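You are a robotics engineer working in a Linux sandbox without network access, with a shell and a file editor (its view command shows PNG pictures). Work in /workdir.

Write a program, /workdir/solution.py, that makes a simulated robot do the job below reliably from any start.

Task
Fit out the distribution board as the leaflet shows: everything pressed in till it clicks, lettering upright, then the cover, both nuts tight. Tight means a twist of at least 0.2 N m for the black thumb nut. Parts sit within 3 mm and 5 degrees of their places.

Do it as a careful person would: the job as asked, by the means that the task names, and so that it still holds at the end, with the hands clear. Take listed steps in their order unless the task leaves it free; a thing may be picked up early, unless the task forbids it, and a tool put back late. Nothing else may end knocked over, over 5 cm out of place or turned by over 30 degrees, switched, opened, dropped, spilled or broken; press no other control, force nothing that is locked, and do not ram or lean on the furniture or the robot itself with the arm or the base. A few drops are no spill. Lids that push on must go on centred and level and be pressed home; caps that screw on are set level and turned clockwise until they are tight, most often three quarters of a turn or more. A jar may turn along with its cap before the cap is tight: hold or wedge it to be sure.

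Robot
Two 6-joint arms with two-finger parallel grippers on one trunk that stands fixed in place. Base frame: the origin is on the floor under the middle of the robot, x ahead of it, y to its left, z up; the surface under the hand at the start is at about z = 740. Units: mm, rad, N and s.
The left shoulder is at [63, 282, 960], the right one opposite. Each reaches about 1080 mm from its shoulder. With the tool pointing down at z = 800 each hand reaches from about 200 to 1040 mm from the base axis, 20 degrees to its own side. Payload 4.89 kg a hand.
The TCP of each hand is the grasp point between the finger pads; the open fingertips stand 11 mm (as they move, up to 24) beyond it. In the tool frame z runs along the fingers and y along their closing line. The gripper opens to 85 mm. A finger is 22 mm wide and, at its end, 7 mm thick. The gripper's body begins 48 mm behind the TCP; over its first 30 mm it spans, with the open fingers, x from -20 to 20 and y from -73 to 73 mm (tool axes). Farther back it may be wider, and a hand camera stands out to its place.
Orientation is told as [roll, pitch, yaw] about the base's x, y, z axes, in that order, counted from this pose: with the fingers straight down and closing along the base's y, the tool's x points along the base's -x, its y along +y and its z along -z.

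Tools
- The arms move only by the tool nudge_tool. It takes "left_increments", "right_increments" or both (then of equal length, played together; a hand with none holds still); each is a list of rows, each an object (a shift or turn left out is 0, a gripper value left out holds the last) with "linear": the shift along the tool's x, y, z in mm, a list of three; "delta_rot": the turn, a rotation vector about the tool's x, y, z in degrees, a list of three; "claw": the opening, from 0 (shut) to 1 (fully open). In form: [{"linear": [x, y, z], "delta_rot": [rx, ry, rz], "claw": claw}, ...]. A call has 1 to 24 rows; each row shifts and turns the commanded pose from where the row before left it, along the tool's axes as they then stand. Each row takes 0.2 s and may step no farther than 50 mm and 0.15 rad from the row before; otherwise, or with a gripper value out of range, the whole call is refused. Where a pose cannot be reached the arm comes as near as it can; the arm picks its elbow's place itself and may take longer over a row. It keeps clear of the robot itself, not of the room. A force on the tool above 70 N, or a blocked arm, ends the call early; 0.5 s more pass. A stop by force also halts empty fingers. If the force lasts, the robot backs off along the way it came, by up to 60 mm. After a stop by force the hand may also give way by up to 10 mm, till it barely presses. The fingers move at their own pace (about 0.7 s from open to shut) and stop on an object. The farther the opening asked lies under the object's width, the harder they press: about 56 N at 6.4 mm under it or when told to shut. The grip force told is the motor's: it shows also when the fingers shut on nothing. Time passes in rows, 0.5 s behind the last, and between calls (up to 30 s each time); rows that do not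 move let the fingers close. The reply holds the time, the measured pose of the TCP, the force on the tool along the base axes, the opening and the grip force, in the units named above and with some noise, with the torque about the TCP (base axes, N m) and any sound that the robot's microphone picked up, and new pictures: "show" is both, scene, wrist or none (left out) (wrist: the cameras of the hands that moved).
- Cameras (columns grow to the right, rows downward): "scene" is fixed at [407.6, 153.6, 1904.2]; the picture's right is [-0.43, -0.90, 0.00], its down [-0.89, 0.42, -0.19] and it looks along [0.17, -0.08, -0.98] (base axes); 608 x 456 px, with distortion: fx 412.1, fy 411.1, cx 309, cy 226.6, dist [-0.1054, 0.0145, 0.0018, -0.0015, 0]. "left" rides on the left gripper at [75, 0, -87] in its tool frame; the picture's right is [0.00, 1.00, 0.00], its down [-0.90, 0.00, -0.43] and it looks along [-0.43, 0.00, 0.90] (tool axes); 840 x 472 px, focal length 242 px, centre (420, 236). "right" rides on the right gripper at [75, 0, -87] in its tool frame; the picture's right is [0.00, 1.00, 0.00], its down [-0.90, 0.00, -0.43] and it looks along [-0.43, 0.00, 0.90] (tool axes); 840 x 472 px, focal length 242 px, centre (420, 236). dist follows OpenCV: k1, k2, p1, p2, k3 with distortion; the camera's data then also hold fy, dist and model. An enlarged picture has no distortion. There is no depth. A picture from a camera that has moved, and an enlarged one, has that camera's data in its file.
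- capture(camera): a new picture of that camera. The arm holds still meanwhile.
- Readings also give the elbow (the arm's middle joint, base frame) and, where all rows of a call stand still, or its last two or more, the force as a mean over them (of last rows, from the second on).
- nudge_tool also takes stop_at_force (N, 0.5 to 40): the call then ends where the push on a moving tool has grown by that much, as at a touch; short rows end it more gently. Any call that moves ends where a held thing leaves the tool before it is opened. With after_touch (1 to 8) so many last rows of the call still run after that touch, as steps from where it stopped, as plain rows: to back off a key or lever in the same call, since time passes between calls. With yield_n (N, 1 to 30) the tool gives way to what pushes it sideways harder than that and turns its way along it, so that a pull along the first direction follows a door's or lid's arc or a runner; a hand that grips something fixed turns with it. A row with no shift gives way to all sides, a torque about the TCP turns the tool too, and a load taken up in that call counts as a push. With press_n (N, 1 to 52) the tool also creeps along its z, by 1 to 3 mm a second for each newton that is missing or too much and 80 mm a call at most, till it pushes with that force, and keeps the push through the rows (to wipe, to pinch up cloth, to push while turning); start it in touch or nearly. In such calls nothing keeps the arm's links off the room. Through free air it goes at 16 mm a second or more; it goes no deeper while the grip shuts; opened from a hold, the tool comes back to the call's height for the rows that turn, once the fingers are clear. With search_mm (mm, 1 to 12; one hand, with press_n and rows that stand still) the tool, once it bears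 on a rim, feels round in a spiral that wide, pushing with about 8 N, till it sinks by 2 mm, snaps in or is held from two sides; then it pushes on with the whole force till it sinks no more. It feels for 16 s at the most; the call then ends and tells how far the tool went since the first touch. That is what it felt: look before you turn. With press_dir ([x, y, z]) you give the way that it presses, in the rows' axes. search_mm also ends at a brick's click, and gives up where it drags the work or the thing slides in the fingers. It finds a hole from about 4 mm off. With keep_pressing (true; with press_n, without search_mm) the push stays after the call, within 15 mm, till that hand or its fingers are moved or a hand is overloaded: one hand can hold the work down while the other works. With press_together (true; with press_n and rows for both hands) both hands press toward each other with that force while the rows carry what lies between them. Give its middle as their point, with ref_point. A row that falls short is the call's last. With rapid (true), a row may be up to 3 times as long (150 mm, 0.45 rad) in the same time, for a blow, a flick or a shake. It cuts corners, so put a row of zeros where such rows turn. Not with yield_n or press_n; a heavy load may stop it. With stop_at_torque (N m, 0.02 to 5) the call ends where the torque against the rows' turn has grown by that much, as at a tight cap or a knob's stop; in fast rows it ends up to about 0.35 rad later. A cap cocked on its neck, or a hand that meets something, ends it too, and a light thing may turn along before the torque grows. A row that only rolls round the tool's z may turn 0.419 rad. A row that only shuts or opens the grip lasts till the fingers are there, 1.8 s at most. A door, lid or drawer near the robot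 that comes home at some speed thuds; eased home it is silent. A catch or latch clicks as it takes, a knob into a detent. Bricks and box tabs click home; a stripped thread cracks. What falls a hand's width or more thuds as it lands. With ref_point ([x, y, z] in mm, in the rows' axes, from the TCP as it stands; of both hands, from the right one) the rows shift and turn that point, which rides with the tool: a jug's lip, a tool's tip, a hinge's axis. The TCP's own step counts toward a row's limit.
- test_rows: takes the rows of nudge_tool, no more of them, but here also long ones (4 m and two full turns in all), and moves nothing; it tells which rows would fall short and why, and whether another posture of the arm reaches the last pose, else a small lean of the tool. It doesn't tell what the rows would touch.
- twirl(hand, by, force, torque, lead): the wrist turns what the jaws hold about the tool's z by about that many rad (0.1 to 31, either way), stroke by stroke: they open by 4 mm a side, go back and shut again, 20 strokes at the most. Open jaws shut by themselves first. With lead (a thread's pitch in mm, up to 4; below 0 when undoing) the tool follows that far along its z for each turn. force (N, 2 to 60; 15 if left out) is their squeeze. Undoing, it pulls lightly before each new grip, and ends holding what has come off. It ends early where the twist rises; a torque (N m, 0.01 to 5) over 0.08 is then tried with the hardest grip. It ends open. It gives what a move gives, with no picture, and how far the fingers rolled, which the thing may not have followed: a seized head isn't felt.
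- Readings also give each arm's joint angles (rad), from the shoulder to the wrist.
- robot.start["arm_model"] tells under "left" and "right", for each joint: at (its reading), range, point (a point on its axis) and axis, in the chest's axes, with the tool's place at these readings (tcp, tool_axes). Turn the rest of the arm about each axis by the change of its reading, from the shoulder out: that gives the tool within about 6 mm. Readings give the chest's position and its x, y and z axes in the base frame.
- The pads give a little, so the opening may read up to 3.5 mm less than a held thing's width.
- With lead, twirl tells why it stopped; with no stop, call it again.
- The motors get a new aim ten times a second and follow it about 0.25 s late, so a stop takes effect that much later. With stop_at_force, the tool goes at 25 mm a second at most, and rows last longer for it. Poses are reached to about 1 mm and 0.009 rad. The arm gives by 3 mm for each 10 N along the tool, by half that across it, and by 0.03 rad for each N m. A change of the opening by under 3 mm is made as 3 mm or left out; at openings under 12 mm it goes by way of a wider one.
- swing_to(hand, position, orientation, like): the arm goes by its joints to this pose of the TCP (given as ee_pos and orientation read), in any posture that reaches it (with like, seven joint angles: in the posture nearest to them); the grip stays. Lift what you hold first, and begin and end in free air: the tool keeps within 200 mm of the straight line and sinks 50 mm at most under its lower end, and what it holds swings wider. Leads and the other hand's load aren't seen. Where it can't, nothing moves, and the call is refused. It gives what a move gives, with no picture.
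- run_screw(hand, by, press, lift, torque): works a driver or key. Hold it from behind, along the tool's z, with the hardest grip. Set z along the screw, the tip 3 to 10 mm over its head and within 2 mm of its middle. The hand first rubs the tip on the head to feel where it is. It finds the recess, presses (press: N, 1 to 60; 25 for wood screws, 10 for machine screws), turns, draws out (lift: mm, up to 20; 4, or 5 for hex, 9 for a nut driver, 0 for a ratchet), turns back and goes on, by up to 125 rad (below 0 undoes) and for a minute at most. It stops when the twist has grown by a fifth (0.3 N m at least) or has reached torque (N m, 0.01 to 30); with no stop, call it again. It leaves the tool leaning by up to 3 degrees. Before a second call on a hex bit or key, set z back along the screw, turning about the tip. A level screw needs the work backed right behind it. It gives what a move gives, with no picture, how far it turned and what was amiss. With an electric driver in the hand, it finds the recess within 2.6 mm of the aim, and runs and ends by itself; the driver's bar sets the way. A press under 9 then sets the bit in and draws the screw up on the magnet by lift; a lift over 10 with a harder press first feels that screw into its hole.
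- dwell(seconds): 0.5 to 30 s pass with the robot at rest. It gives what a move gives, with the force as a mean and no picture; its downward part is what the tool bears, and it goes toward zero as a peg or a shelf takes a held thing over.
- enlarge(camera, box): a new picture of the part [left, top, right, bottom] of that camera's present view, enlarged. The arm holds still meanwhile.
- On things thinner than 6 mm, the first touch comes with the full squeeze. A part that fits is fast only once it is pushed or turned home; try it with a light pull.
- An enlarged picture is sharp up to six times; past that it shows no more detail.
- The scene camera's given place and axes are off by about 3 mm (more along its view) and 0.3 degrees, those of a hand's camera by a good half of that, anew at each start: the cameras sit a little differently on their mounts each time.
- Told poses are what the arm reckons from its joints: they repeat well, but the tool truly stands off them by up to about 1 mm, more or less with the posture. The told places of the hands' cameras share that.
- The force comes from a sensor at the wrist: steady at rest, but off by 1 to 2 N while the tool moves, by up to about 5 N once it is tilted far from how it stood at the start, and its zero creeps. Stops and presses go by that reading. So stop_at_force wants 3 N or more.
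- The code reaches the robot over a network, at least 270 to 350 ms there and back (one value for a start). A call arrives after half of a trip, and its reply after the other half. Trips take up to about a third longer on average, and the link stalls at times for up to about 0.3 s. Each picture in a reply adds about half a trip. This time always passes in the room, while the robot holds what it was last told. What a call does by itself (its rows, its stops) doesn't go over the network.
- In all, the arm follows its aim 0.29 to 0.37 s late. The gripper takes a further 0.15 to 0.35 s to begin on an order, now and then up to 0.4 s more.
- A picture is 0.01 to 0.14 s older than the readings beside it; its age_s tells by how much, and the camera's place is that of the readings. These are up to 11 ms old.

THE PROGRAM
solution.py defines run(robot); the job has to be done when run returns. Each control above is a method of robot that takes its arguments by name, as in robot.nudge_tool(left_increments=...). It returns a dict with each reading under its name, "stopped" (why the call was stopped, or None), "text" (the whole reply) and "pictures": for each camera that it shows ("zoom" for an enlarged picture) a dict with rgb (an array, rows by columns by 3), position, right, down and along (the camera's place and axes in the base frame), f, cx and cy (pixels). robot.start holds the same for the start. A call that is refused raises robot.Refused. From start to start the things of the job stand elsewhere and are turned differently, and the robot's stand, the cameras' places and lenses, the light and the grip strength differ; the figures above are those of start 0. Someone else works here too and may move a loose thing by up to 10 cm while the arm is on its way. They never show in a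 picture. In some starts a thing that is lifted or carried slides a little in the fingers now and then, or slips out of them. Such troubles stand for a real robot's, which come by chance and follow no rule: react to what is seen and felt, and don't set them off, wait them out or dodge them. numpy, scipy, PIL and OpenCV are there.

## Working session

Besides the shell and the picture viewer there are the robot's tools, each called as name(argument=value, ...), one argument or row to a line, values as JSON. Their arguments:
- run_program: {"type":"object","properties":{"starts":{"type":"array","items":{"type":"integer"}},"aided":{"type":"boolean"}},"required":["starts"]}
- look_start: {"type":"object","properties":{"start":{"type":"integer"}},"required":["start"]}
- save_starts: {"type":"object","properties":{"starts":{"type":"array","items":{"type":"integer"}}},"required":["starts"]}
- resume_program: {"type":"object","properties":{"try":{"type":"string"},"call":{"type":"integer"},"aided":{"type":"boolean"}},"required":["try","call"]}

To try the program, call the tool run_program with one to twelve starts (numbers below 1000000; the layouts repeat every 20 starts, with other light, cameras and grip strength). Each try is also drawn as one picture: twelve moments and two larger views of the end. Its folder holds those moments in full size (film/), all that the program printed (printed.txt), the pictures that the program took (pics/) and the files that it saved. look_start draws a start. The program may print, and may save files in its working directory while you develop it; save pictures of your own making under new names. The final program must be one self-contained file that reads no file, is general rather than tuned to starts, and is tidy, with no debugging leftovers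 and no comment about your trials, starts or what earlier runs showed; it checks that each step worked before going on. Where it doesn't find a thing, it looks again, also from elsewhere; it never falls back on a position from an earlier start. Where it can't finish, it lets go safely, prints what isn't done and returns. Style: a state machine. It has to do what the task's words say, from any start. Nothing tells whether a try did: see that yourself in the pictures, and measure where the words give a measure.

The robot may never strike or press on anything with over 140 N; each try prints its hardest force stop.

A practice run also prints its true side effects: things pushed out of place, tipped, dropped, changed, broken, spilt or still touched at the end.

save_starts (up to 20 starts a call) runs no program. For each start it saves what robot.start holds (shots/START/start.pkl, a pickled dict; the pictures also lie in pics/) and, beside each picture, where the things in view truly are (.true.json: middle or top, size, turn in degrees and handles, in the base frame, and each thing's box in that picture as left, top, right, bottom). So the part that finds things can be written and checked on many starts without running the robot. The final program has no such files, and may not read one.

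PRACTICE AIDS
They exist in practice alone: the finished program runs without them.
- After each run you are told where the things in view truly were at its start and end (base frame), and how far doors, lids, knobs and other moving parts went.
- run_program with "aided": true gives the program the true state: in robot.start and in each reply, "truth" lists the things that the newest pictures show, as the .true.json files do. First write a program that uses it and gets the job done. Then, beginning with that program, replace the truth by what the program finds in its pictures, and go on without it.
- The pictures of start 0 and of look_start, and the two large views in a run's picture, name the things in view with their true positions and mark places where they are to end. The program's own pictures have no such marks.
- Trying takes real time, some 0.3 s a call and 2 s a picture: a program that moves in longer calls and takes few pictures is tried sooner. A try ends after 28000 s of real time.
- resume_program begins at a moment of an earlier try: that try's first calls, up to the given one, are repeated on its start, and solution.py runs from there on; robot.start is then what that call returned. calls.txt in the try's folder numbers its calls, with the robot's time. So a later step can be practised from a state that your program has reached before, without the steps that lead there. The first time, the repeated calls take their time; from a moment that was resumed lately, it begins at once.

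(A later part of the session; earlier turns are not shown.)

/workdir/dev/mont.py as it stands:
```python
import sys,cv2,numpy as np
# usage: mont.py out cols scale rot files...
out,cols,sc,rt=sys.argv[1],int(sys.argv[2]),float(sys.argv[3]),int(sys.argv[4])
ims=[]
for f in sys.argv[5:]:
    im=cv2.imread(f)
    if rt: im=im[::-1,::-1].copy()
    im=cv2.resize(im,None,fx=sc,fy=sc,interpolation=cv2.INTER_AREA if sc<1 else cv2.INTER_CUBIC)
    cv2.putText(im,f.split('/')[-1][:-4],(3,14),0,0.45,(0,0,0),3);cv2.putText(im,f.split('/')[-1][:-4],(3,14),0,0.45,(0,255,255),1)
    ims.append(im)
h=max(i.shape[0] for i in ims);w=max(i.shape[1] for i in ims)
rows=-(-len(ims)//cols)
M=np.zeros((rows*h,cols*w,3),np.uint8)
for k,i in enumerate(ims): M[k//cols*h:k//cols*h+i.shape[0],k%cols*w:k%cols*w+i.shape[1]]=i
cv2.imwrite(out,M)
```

run_program(
  starts=[10,11,12,13,14,15,16,17,18,19],
)

```text
start 10: the program ran to its end; ended at 23 s after 19 calls; force stops 0; side effects: none; picture: runs/007_start10/film.png
truly, at the start (base frame, mm): board cover middle [621.0, -375.0, 773.0], turned 32.0 degrees; neutral bar middle [730.0, 316.0, 748.0], turned -113.0 degrees; earth bar middle [621.0, 302.0, 748.0], turned -64.0 degrees; main switch middle [846.0, 69.0, 777.0], turned -177.0 degrees; surge base middle [493.0, 385.0, 749.0], turned -1.0 degrees; surge cartridge middle [827.0, 310.0, 749.0], turned -107.0 degrees; earth leakage trip middle [729.0, 465.0, 758.0], turned -67.0 degrees; green breaker middle [518.0, 151.0, 777.0], turned -91.0 degrees; red breaker middle [517.0, 65.0, 777.0], turned -64.0 degrees; blue breaker middle [761.0, 223.0, 777.0], turned -68.0 degrees; yellow breaker middle [651.0, 139.0, 777.0], turned -79.0 degrees; comb busbar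 middle [813.0, -430.0, 750.0], turned 80.0 degrees; black thumb nut middle [829.0, -279.0, 748.0], turned -87.0 degrees; black thumb nut middle [894.0, -372.0, 748.0], turned -155.0 degrees
truly, at the end (base frame, mm): board cover middle [621.0, -375.0, 773.0], turned 32.0 degrees; neutral bar middle [730.0, 316.0, 748.0], turned -113.0 degrees; earth bar middle [621.0, 302.0, 748.0], turned -64.0 degrees; main switch middle [846.0, 69.0, 777.0], turned -177.0 degrees; surge base middle [493.0, 385.0, 749.0], turned -1.0 degrees; surge cartridge middle [827.0, 310.0, 749.0], turned -107.0 degrees; earth leakage trip middle [729.0, 465.0, 758.0], turned -67.0 degrees; green breaker middle [518.0, 151.0, 777.0], turned -91.0 degrees; red breaker middle [517.0, 65.0, 777.0], turned -64.0 degrees; blue breaker middle [761.0, 223.0, 777.0], turned -68.0 degrees; yellow breaker middle [651.0, 139.0, 777.0], turned -79.0 degrees; comb busbar middle [813.0, -430.0, 750.0], turned 80.0 degrees; black thumb nut middle [829.0, -279.0, 748.0], turned -87.0 degrees; black thumb nut middle [894.0, -372.0, 748.0], turned -155.0 degrees

start 11: the program ran to its end; ended at 24 s after 19 calls; force stops 0; side effects: none; picture: runs/007_start11/film.png
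truly, at the start (base frame, mm): board cover middle [569.0, -395.0, 773.0], turned -161.0 degrees; neutral bar middle [977.0, 329.0, 748.0], turned 162.0 degrees; earth bar middle [755.0, 270.0, 748.0], turned 111.0 degrees; main switch middle [747.0, 170.0, 777.0], turned -113.0 degrees; surge base middle [481.0, 254.0, 749.0], turned -142.0 degrees; surge cartridge middle [838.0, 280.0, 749.0], turned -67.0 degrees; earth leakage trip middle [701.0, 408.0, 758.0], turned 149.0 degrees; green breaker middle [602.0, 262.0, 777.0], turned -78.0 degrees; red breaker middle [593.0, 147.0, 777.0], turned -110.0 degrees; blue breaker middle [669.0, 309.0, 777.0], turned -91.0 degrees; yellow breaker middle [602.0, 201.0, 777.0], turned -92.0 degrees; comb busbar middle [774.0, -408.0, 750.0], turned 151.0 degrees; black thumb nut middle [822.0, -270.0, 748.0], turned 46.0 degrees; black thumb nut middle [529.0, -202.0, 748.0], turned 116.0 degrees; grey clamp middle [627.0, 730.0, 750.0], turned 0.0 degrees; grey clamp middle [565.0, 730.0, 750.0], turned 0.0 degrees
truly, at the end (base frame, mm): board cover middle [569.0, -395.0, 773.0], turned -161.0 degrees; neutral bar middle [977.0, 329.0, 748.0], turned 162.0 degrees; earth bar middle [755.0, 270.0, 748.0], turned 111.0 degrees; main switch middle [747.0, 170.0, 777.0], turned -113.0 degrees; surge base middle [481.0, 254.0, 749.0], turned -142.0 degrees; surge cartridge middle [838.0, 280.0, 749.0], turned -67.0 degrees; earth leakage trip middle [701.0, 408.0, 758.0], turned 149.0 degrees; green breaker middle [602.0, 262.0, 777.0], turned -78.0 degrees; red breaker middle [593.0, 147.0, 777.0], turned -110.0 degrees; blue breaker middle [669.0, 309.0, 777.0], turned -91.0 degrees; yellow breaker middle [602.0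, 201.0, 777.0], turned -92.0 degrees; comb busbar middle [774.0, -408.0, 750.0], turned 151.0 degrees; black thumb nut middle [822.0, -270.0, 748.0], turned 46.0 degrees; black thumb nut middle [529.0, -202.0, 748.0], turned 116.0 degrees

start 12: the program ran to its end; ended at 25 s after 19 calls; force stops 0; side effects: none; picture: runs/007_start12/film.png
truly, at the start (base frame, mm): board cover middle [467.0, -355.0, 773.0], turned 139.0 degrees; neutral bar middle [395.0, 240.0, 748.0], turned 98.0 degrees; earth bar middle [806.0, 292.0, 748.0], turned 137.0 degrees; main switch middle [669.0, 226.0, 758.0], turned 38.0 degrees; surge base middle [718.0, 448.0, 749.0], turned -68.0 degrees; surge cartridge middle [687.0, 364.0, 749.0], turned 29.0 degrees; earth leakage trip middle [927.0, 360.0, 758.0], turned -4.0 degrees; green breaker middle [476.0, 182.0, 777.0], turned -91.0 degrees; red breaker middle [575.0, 185.0, 777.0], turned -80.0 degrees; blue breaker middle [589.0, 356.0, 777.0], turned -61.0 degrees; yellow breaker middle [492.0, 240.0, 777.0], turned -99.0 degrees; comb busbar middle [731.0, -234.0, 750.0], turned -84.0 degrees; black thumb nut middle [433.0, -86.0, 748.0], turned -18.0 degrees; black thumb nut middle [907.0, -288.0, 748.0], turned 61.0 degrees
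truly, at the end (base frame, mm): board cover middle [467.0, -355.0, 773.0], turned 139.0 degrees; neutral bar middle [395.0, 240.0, 748.0], turned 98.0 degrees; earth bar middle [806.0, 292.0, 748.0], turned 137.0 degrees; main switch middle [669.0, 226.0, 758.0], turned 38.0 degrees; surge base middle [718.0, 448.0, 749.0], turned -68.0 degrees; surge cartridge middle [687.0, 364.0, 749.0], turned 29.0 degrees; earth leakage trip middle [927.0, 360.0, 758.0], turned -4.0 degrees; green breaker middle [476.0, 182.0, 777.0], turned -91.0 degrees; red breaker middle [575.0, 185.0, 777.0], turned -80.0 degrees; blue breaker middle [589.0, 356.0, 777.0], turned -61.0 degrees; yellow breaker middle [492.0, 240.0, 777.0], turned -99.0 degrees; comb busbar middle [731.0, -234.0, 750.0], turned -84.0 degrees; black thumb nut middle [433.0, -86.0, 748.0], turned -18.0 degrees; black thumb nut middle [907.0, -288.0, 748.0], turned 61.0 degrees; board leaflet middle [911.0, 14.0, 873.0], turned -88.0 degrees

start 13: the program ran to its end; ended at 23 s after 19 calls; force stops 0; side effects: none; picture: runs/007_start13/film.png
truly, at the start (base frame, mm): board cover middle [469.0, -358.0, 773.0], turned -148.0 degrees; neutral bar middle [902.0, 238.0, 748.0], turned 87.0 degrees; earth bar middle [750.0, 80.0, 748.0], turned 75.0 degrees; main switch middle [708.0, 440.0, 758.0], turned -18.0 degrees; surge base middle [515.0, 430.0, 749.0], turned 168.0 degrees; surge cartridge middle [681.0, 142.0, 749.0], turned -124.0 degrees; earth leakage trip middle [697.0, 254.0, 758.0], turned -31.0 degrees; green breaker middle [451.0, 268.0, 777.0], turned -70.0 degrees; red breaker middle [440.0, 136.0, 777.0], turned -109.0 degrees; blue breaker middle [485.0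, 330.0, 777.0], turned -89.0 degrees; yellow breaker middle [564.0, 199.0, 777.0], turned -69.0 degrees; comb busbar middle [670.0, -391.0, 750.0], turned 110.0 degrees; black thumb nut middle [850.0, -464.0, 748.0], turned 105.0 degrees; black thumb nut middle [695.0, -259.0, 748.0], turned -146.0 degrees; board leaflet middle [879.0, -40.0, 873.0], turned -90.0 degrees
truly, at the end (base frame, mm): board cover middle [469.0, -358.0, 773.0], turned -148.0 degrees; neutral bar middle [902.0, 238.0, 748.0], turned 87.0 degrees; earth bar middle [750.0, 80.0, 748.0], turned 75.0 degrees; main switch middle [708.0, 440.0, 758.0], turned -18.0 degrees; surge base middle [515.0, 430.0, 749.0], turned 168.0 degrees; surge cartridge middle [681.0, 142.0, 749.0], turned -124.0 degrees; earth leakage trip middle [697.0, 254.0, 758.0], turned -31.0 degrees; green breaker middle [451.0, 268.0, 777.0], turned -70.0 degrees; red breaker middle [440.0, 136.0, 777.0], turned -109.0 degrees; blue breaker middle [485.0, 330.0, 777.0], turned -89.0 degrees; yellow breaker middle [564.0, 199.0, 777.0], turned -69.0 degrees; comb busbar middle [670.0, -391.0, 750.0], turned 110.0 degrees; black thumb nut middle [850.0, -464.0, 748.0], turned 105.0 degrees; black thumb nut middle [695.0, -259.0, 748.0], turned -146.0 degrees; board leaflet middle [879.0, -40.0, 873.0], turned -90.0 degrees

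start 14: the program ran to its end; ended at 23 s after 19 calls; force stops 0; side effects: none; picture: runs/007_start14/film.png
truly, at the start (base frame, mm): board cover middle [580.0, -337.0, 773.0], turned -109.0 degrees; neutral bar middle [786.0, 458.0, 748.0], turned -66.0 degrees; earth bar middle [1025.0, 282.0, 748.0], turned 105.0 degrees; main switch middle [859.0, 217.0, 758.0], turned 68.0 degrees; surge base middle [641.0, 412.0, 749.0], turned -12.0 degrees; surge cartridge middle [887.0, 455.0, 749.0], turned -25.0 degrees; earth leakage trip middle [873.0, 334.0, 758.0], turned -58.0 degrees; green breaker middle [564.0, 309.0, 777.0], turned -56.0 degrees; red breaker middle [644.0, 192.0, 777.0], turned -110.0 degrees; blue breaker middle [753.0, 316.0, 777.0], turned -106.0 degrees; yellow breaker middle [697.0, 249.0, 777.0], turned -84.0 degrees; comb busbar middle [918.0, -296.0, 750.0], turned -32.0 degrees; black thumb nut middle [886.0, -76.0, 748.0], turned 168.0 degrees; black thumb nut middle [874.0, -177.0, 748.0], turned -163.0 degrees
truly, at the end (base frame, mm): board cover middle [580.0, -337.0, 773.0], turned -109.0 degrees; neutral bar middle [786.0, 458.0, 748.0], turned -66.0 degrees; earth bar middle [1025.0, 282.0, 748.0], turned 105.0 degrees; main switch middle [859.0, 217.0, 758.0], turned 68.0 degrees; surge base middle [641.0, 412.0, 749.0], turned -12.0 degrees; surge cartridge middle [887.0, 455.0, 749.0], turned -25.0 degrees; earth leakage trip middle [873.0, 334.0, 758.0], turned -58.0 degrees; green breaker middle [564.0, 309.0, 777.0], turned -56.0 degrees; red breaker middle [644.0, 192.0, 777.0], turned -110.0 degrees; blue breaker middle [753.0, 316.0, 777.0], turned -106.0 degrees; yellow breaker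 middle [697.0, 249.0, 777.0], turned -84.0 degrees; comb busbar middle [918.0, -296.0, 750.0], turned -32.0 degrees; black thumb nut middle [886.0, -76.0, 748.0], turned 168.0 degrees; black thumb nut middle [874.0, -177.0, 748.0], turned -163.0 degrees

start 15: the program ran to its end; ended at 22 s after 19 calls; force stops 0; side effects: none; picture: runs/007_start15/film.png
truly, at the start (base frame, mm): board cover middle [546.0, -314.0, 773.0], turned -141.0 degrees; neutral bar middle [764.0, 345.0, 748.0], turned -67.0 degrees; earth bar middle [917.0, 308.0, 748.0], turned 49.0 degrees; main switch middle [460.0, 32.0, 758.0], turned -15.0 degrees; surge base middle [551.0, 456.0, 749.0], turned 109.0 degrees; surge cartridge middle [753.0, 228.0, 749.0], turned -142.0 degrees; earth leakage trip middle [711.0, 492.0, 758.0], turned -60.0 degrees; green breaker middle [485.0, 290.0, 777.0], turned -74.0 degrees; red breaker middle [497.0, 198.0, 777.0], turned -83.0 degrees; blue breaker middle [642.0, 334.0, 777.0], turned -122.0 degrees; yellow breaker middle [644.0, 255.0, 777.0], turned -123.0 degrees; comb busbar middle [818.0, -301.0, 750.0], turned -170.0 degrees; black thumb nut middle [865.0, -369.0, 748.0], turned -113.0 degrees; black thumb nut middle [755.0, -140.0, 748.0], turned 98.0 degrees
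truly, at the end (base frame, mm): board cover middle [546.0, -314.0, 773.0], turned -141.0 degrees; neutral bar middle [764.0, 345.0, 748.0], turned -67.0 degrees; earth bar middle [917.0, 308.0, 748.0], turned 49.0 degrees; main switch middle [460.0, 32.0, 758.0], turned -15.0 degrees; surge base middle [551.0, 456.0, 749.0], turned 109.0 degrees; surge cartridge middle [753.0, 228.0, 749.0], turned -142.0 degrees; earth leakage trip middle [711.0, 492.0, 758.0], turned -60.0 degrees; green breaker middle [485.0, 290.0, 777.0], turned -74.0 degrees; red breaker middle [497.0, 198.0, 777.0], turned -83.0 degrees; blue breaker middle [642.0, 334.0, 777.0], turned -122.0 degrees; yellow breaker middle [644.0, 255.0, 777.0], turned -123.0 degrees; comb busbar middle [818.0, -301.0, 750.0], turned -170.0 degrees; black thumb nut middle [865.0, -369.0, 748.0], turned -113.0 degrees; black thumb nut middle [755.0, -140.0, 748.0], turned 98.0 degrees; board leaflet middle [921.0, 8.0, 873.0], turned -88.0 degrees

start 16: the program ran to its end; ended at 23 s after 19 calls; force stops 0; side effects: none; picture: runs/007_start16/film.png
truly, at the start (base frame, mm): board cover middle [515.0, -344.0, 773.0], turned -84.0 degrees; neutral bar middle [649.0, 381.0, 748.0], turned 38.0 degrees; earth bar middle [954.0, 240.0, 748.0], turned -28.0 degrees; main switch middle [732.0, 170.0, 758.0], turned -8.0 degrees; surge base middle [495.0, 366.0, 749.0], turned 149.0 degrees; surge cartridge middle [869.0, 355.0, 749.0], turned 172.0 degrees; earth leakage trip middle [730.0, 274.0, 777.0], turned -111.0 degrees; green breaker middle [530.0, 271.0, 777.0], turned -92.0 degrees; red breaker middle [558.0, 141.0, 777.0], turned -101.0 degrees; blue breaker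 middle [467.0, 211.0, 777.0], turned -99.0 degrees; yellow breaker middle [604.0, 205.0, 777.0], turned -99.0 degrees; comb busbar middle [773.0, -378.0, 750.0], turned -40.0 degrees; black thumb nut middle [689.0, -245.0, 748.0], turned -62.0 degrees; black thumb nut middle [860.0, -435.0, 748.0], turned 129.0 degrees
truly, at the end (base frame, mm): board cover middle [515.0, -344.0, 773.0], turned -84.0 degrees; neutral bar middle [649.0, 381.0, 748.0], turned 38.0 degrees; earth bar middle [954.0, 240.0, 748.0], turned -28.0 degrees; main switch middle [732.0, 170.0, 758.0], turned -8.0 degrees; surge base middle [495.0, 366.0, 749.0], turned 149.0 degrees; surge cartridge middle [869.0, 355.0, 749.0], turned 172.0 degrees; earth leakage trip middle [730.0, 274.0, 777.0], turned -111.0 degrees; green breaker middle [530.0, 271.0, 777.0], turned -92.0 degrees; red breaker middle [558.0, 141.0, 777.0], turned -101.0 degrees; blue breaker middle [467.0, 211.0, 777.0], turned -99.0 degrees; yellow breaker middle [604.0, 205.0, 777.0], turned -99.0 degrees; comb busbar middle [773.0, -378.0, 750.0], turned -40.0 degrees; black thumb nut middle [689.0, -245.0, 748.0], turned -62.0 degrees; black thumb nut middle [860.0, -435.0, 748.0], turned 129.0 degrees; board leaflet middle [929.0, -40.0, 873.0], turned -90.0 degrees

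start 17: the program ran to its end; ended at 22 s after 19 calls; force stops 0; side effects: none; picture: runs/007_start17/film.png
truly, at the start (base frame, mm): board cover middle [649.0, -386.0, 773.0], turned 46.0 degrees; neutral bar middle [791.0, 215.0, 748.0], turned 20.0 degrees; earth bar middle [872.0, 410.0, 748.0], turned -180.0 degrees; main switch middle [881.0, 181.0, 758.0], turned 59.0 degrees; surge base middle [601.0, 240.0, 749.0], turned 98.0 degrees; surge cartridge middle [676.0, 470.0, 749.0], turned 5.0 degrees; earth leakage trip middle [1009.0, 353.0, 758.0], turned -45.0 degrees; green breaker middle [809.0, 294.0, 777.0], turned -58.0 degrees; red breaker middle [578.0, 100.0, 777.0], turned -90.0 degrees; blue breaker middle [619.0, 322.0, 777.0], turned -93.0 degrees; yellow breaker middle [690.0, 182.0, 777.0], turned -92.0 degrees; comb busbar middle [893.0, -454.0, 750.0], turned -2.0 degrees; black thumb nut middle [730.0, -187.0, 748.0], turned 50.0 degrees; black thumb nut middle [894.0, -204.0, 748.0], turned 72.0 degrees
truly, at the end (base frame, mm): board cover middle [649.0, -386.0, 773.0], turned 46.0 degrees; neutral bar middle [791.0, 215.0, 748.0], turned 20.0 degrees; earth bar middle [872.0, 410.0, 748.0], turned -180.0 degrees; main switch middle [881.0, 181.0, 758.0], turned 59.0 degrees; surge base middle [601.0, 240.0, 749.0], turned 98.0 degrees; surge cartridge middle [676.0, 470.0, 749.0], turned 5.0 degrees; earth leakage trip middle [1009.0, 353.0, 758.0], turned -45.0 degrees; green breaker middle [809.0, 294.0, 777.0], turned -58.0 degrees; red breaker middle [578.0, 100.0, 777.0], turned -90.0 degrees; blue breaker middle [619.0, 322.0, 777.0], turned -93.0 degrees; yellow breaker middle [690.0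, 182.0, 777.0], turned -92.0 degrees; comb busbar middle [893.0, -454.0, 750.0], turned -2.0 degrees; black thumb nut middle [730.0, -187.0, 748.0], turned 50.0 degrees; black thumb nut middle [894.0, -204.0, 748.0], turned 72.0 degrees

start 18: the program ran to its end; ended at 23 s after 19 calls; force stops 0; side effects: none; picture: runs/007_start18/film.png
truly, at the start (base frame, mm): board cover middle [589.0, -466.0, 773.0], turned -26.0 degrees; neutral bar middle [709.0, 171.0, 748.0], turned -79.0 degrees; earth bar middle [770.0, 309.0, 748.0], turned -103.0 degrees; main switch middle [810.0, 92.0, 758.0], turned 72.0 degrees; surge base middle [884.0, 256.0, 749.0], turned -23.0 degrees; surge cartridge middle [516.0, 37.0, 749.0], turned 176.0 degrees; earth leakage trip middle [529.0, -104.0, 758.0], turned -74.0 degrees; green breaker middle [515.0, 203.0, 777.0], turned -73.0 degrees; red breaker middle [690.0, 85.0, 777.0], turned -91.0 degrees; blue breaker middle [642.0, 265.0, 777.0], turned -86.0 degrees; yellow breaker middle [621.0, 176.0, 777.0], turned -88.0 degrees; comb busbar middle [803.0, -361.0, 750.0], turned 174.0 degrees; black thumb nut middle [824.0, -287.0, 748.0], turned -56.0 degrees; black thumb nut middle [836.0, -434.0, 748.0], turned -179.0 degrees
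truly, at the end (base frame, mm): board cover middle [589.0, -466.0, 773.0], turned -26.0 degrees; neutral bar middle [709.0, 171.0, 748.0], turned -79.0 degrees; earth bar middle [770.0, 309.0, 748.0], turned -103.0 degrees; main switch middle [810.0, 92.0, 758.0], turned 72.0 degrees; surge base middle [884.0, 256.0, 749.0], turned -23.0 degrees; surge cartridge middle [516.0, 37.0, 749.0], turned 176.0 degrees; earth leakage trip middle [529.0, -104.0, 758.0], turned -74.0 degrees; green breaker middle [515.0, 203.0, 777.0], turned -73.0 degrees; red breaker middle [690.0, 85.0, 777.0], turned -91.0 degrees; blue breaker middle [642.0, 265.0, 777.0], turned -86.0 degrees; yellow breaker middle [621.0, 176.0, 777.0], turned -88.0 degrees; comb busbar middle [803.0, -361.0, 750.0], turned 174.0 degrees; black thumb nut middle [824.0, -287.0, 748.0], turned -56.0 degrees; black thumb nut middle [836.0, -434.0, 748.0], turned -179.0 degrees

start 19: the program ran to its end; ended at 24 s after 19 calls; force stops 0; side effects: none; picture: runs/007_start19/film.png
truly, at the start (base frame, mm): board cover middle [614.0, -428.0, 773.0], turned 133.0 degrees; neutral bar middle [796.0, 154.0, 748.0], turned -86.0 degrees; earth bar middle [839.0, 360.0, 748.0], turned 20.0 degrees; main switch middle [691.0, 256.0, 758.0], turned 79.0 degrees; surge base middle [399.0, 394.0, 749.0], turned 74.0 degrees; surge cartridge middle [577.0, 457.0, 749.0], turned 32.0 degrees; earth leakage trip middle [891.0, 271.0, 758.0], turned 22.0 degrees; green breaker middle [472.0, 261.0, 777.0], turned -100.0 degrees; red breaker middle [648.0, 133.0, 777.0], turned -86.0 degrees; blue breaker middle [584.0, 282.0, 777.0], turned -101.0 degrees; yellow breaker middle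 [504.0, 177.0, 777.0], turned -56.0 degrees; comb busbar middle [800.0, -197.0, 750.0], turned 91.0 degrees; black thumb nut middle [937.0, -338.0, 748.0], turned -127.0 degrees; black thumb nut middle [788.0, -37.0, 748.0], turned 77.0 degrees
truly, at the end (base frame, mm): board cover middle [614.0, -428.0, 773.0], turned 133.0 degrees; neutral bar middle [796.0, 154.0, 748.0], turned -86.0 degrees; earth bar middle [839.0, 360.0, 748.0], turned 20.0 degrees; main switch middle [691.0, 256.0, 758.0], turned 79.0 degrees; surge base middle [399.0, 394.0, 749.0], turned 74.0 degrees; surge cartridge middle [577.0, 457.0, 749.0], turned 32.0 degrees; earth leakage trip middle [891.0, 271.0, 758.0], turned 22.0 degrees; green breaker middle [472.0, 261.0, 777.0], turned -100.0 degrees; red breaker middle [648.0, 133.0, 777.0], turned -86.0 degrees; blue breaker middle [584.0, 282.0, 777.0], turned -101.0 degrees; yellow breaker middle [504.0, 177.0, 777.0], turned -56.0 degrees; comb busbar middle [800.0, -197.0, 750.0], turned 91.0 degrees; black thumb nut middle [937.0, -338.0, 748.0], turned -127.0 degrees; black thumb nut middle [788.0, -37.0, 748.0], turned 77.0 degrees; board leaflet middle [929.0, -40.0, 873.0], turned -90.0 degrees
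```

```bash
cd /workdir; mkdir -p data; for i in $(seq 0 19); do d=$(ls -d runs/00[67]_start$i); ln -sfn ../$d data/s$i; done; f=""; for i in $(seq 0 19); do f="$f $(ls data/s$i/pics/*zoom.png | sed -n 9p)"; done; python3 dev/mont.py pics/m.png 4 0.56 1 $f
```

```text
(no output)
```

View /workdir/pics/m.png

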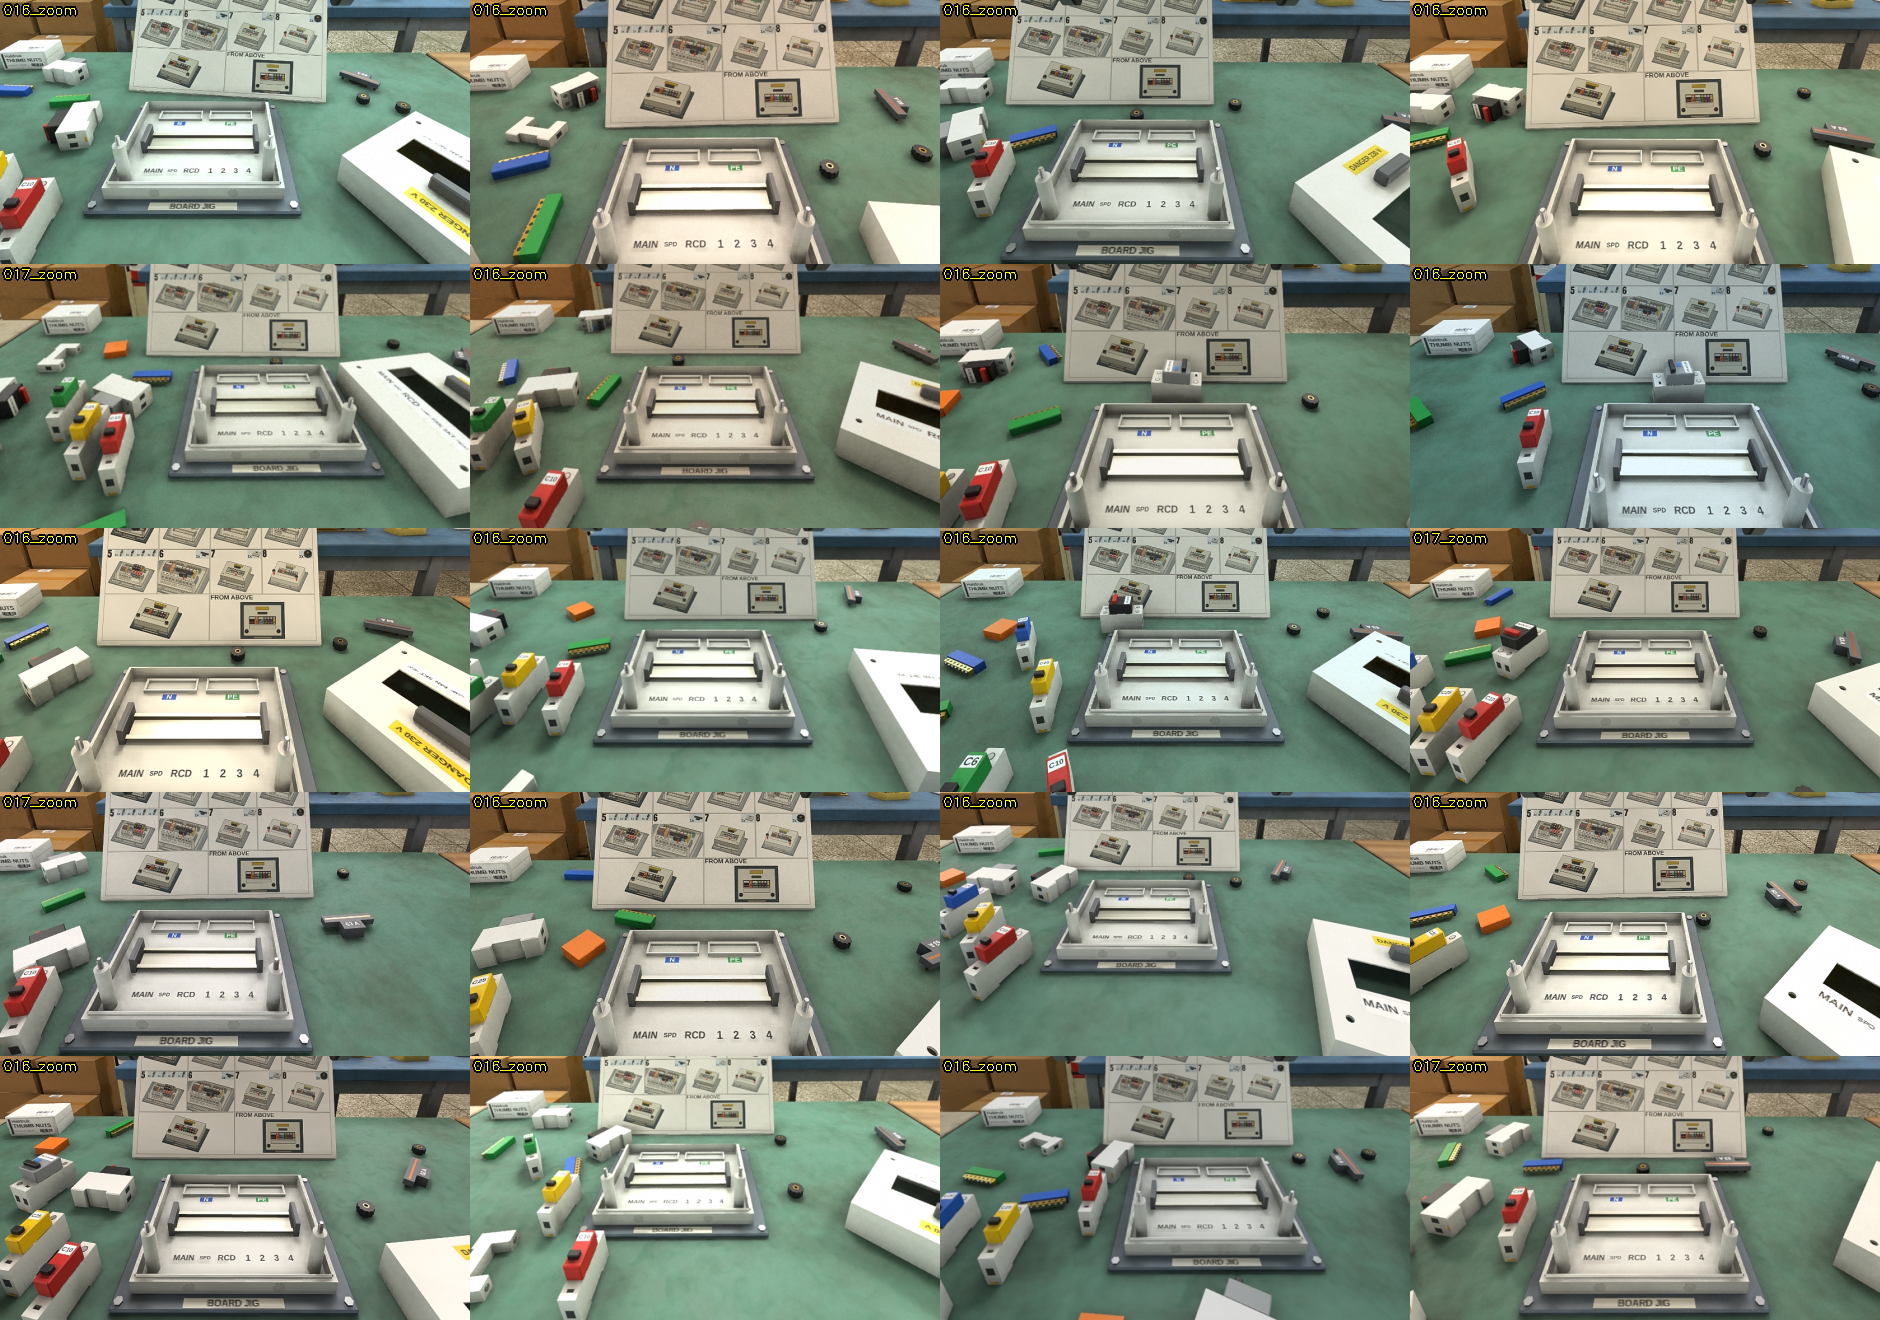

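```bash
cd /workdir; python3 - <<'E'
import cv2,glob,numpy as np
T=[]
for i in range(20):
    im=cv2.imread(sorted(glob.glob(f'data/s{i}/pics/*zoom.png'))[9])[::-1,::-1]
    f=im.astype(float); s=(f.max(2)-f.min(2))/(f.max(2)+20); r=(f[...,2]>f[...,1]*1.8)&(f[...,2]>90)&(f[...,1]<f[...,0]*1.3)
    ys,xs=np.nonzero(r[150:]); 
    y,x=(int(np.median(ys))+150,int(np.median(xs))) if len(ys) else (300,400)
    P=cv2.copyMakeBorder(im.copy(),200,200,200,200,0)
    T.append(cv2.resize(P[y+200-50:y+200+50,x+200-90:x+200+130],None,fx=1.6,fy=1.6))
cv2.imwrite('pics/m.png',np.vstack([np.hstack(T[k:k+5]) for k in range(0,20,5)]))
E
python3 dev/mont.py pics/m2.png 3 0.72 1 $(ls data/s4/pics/*zoom.png | sed -n '1,8p;13p')
```

```text
(no output)
```

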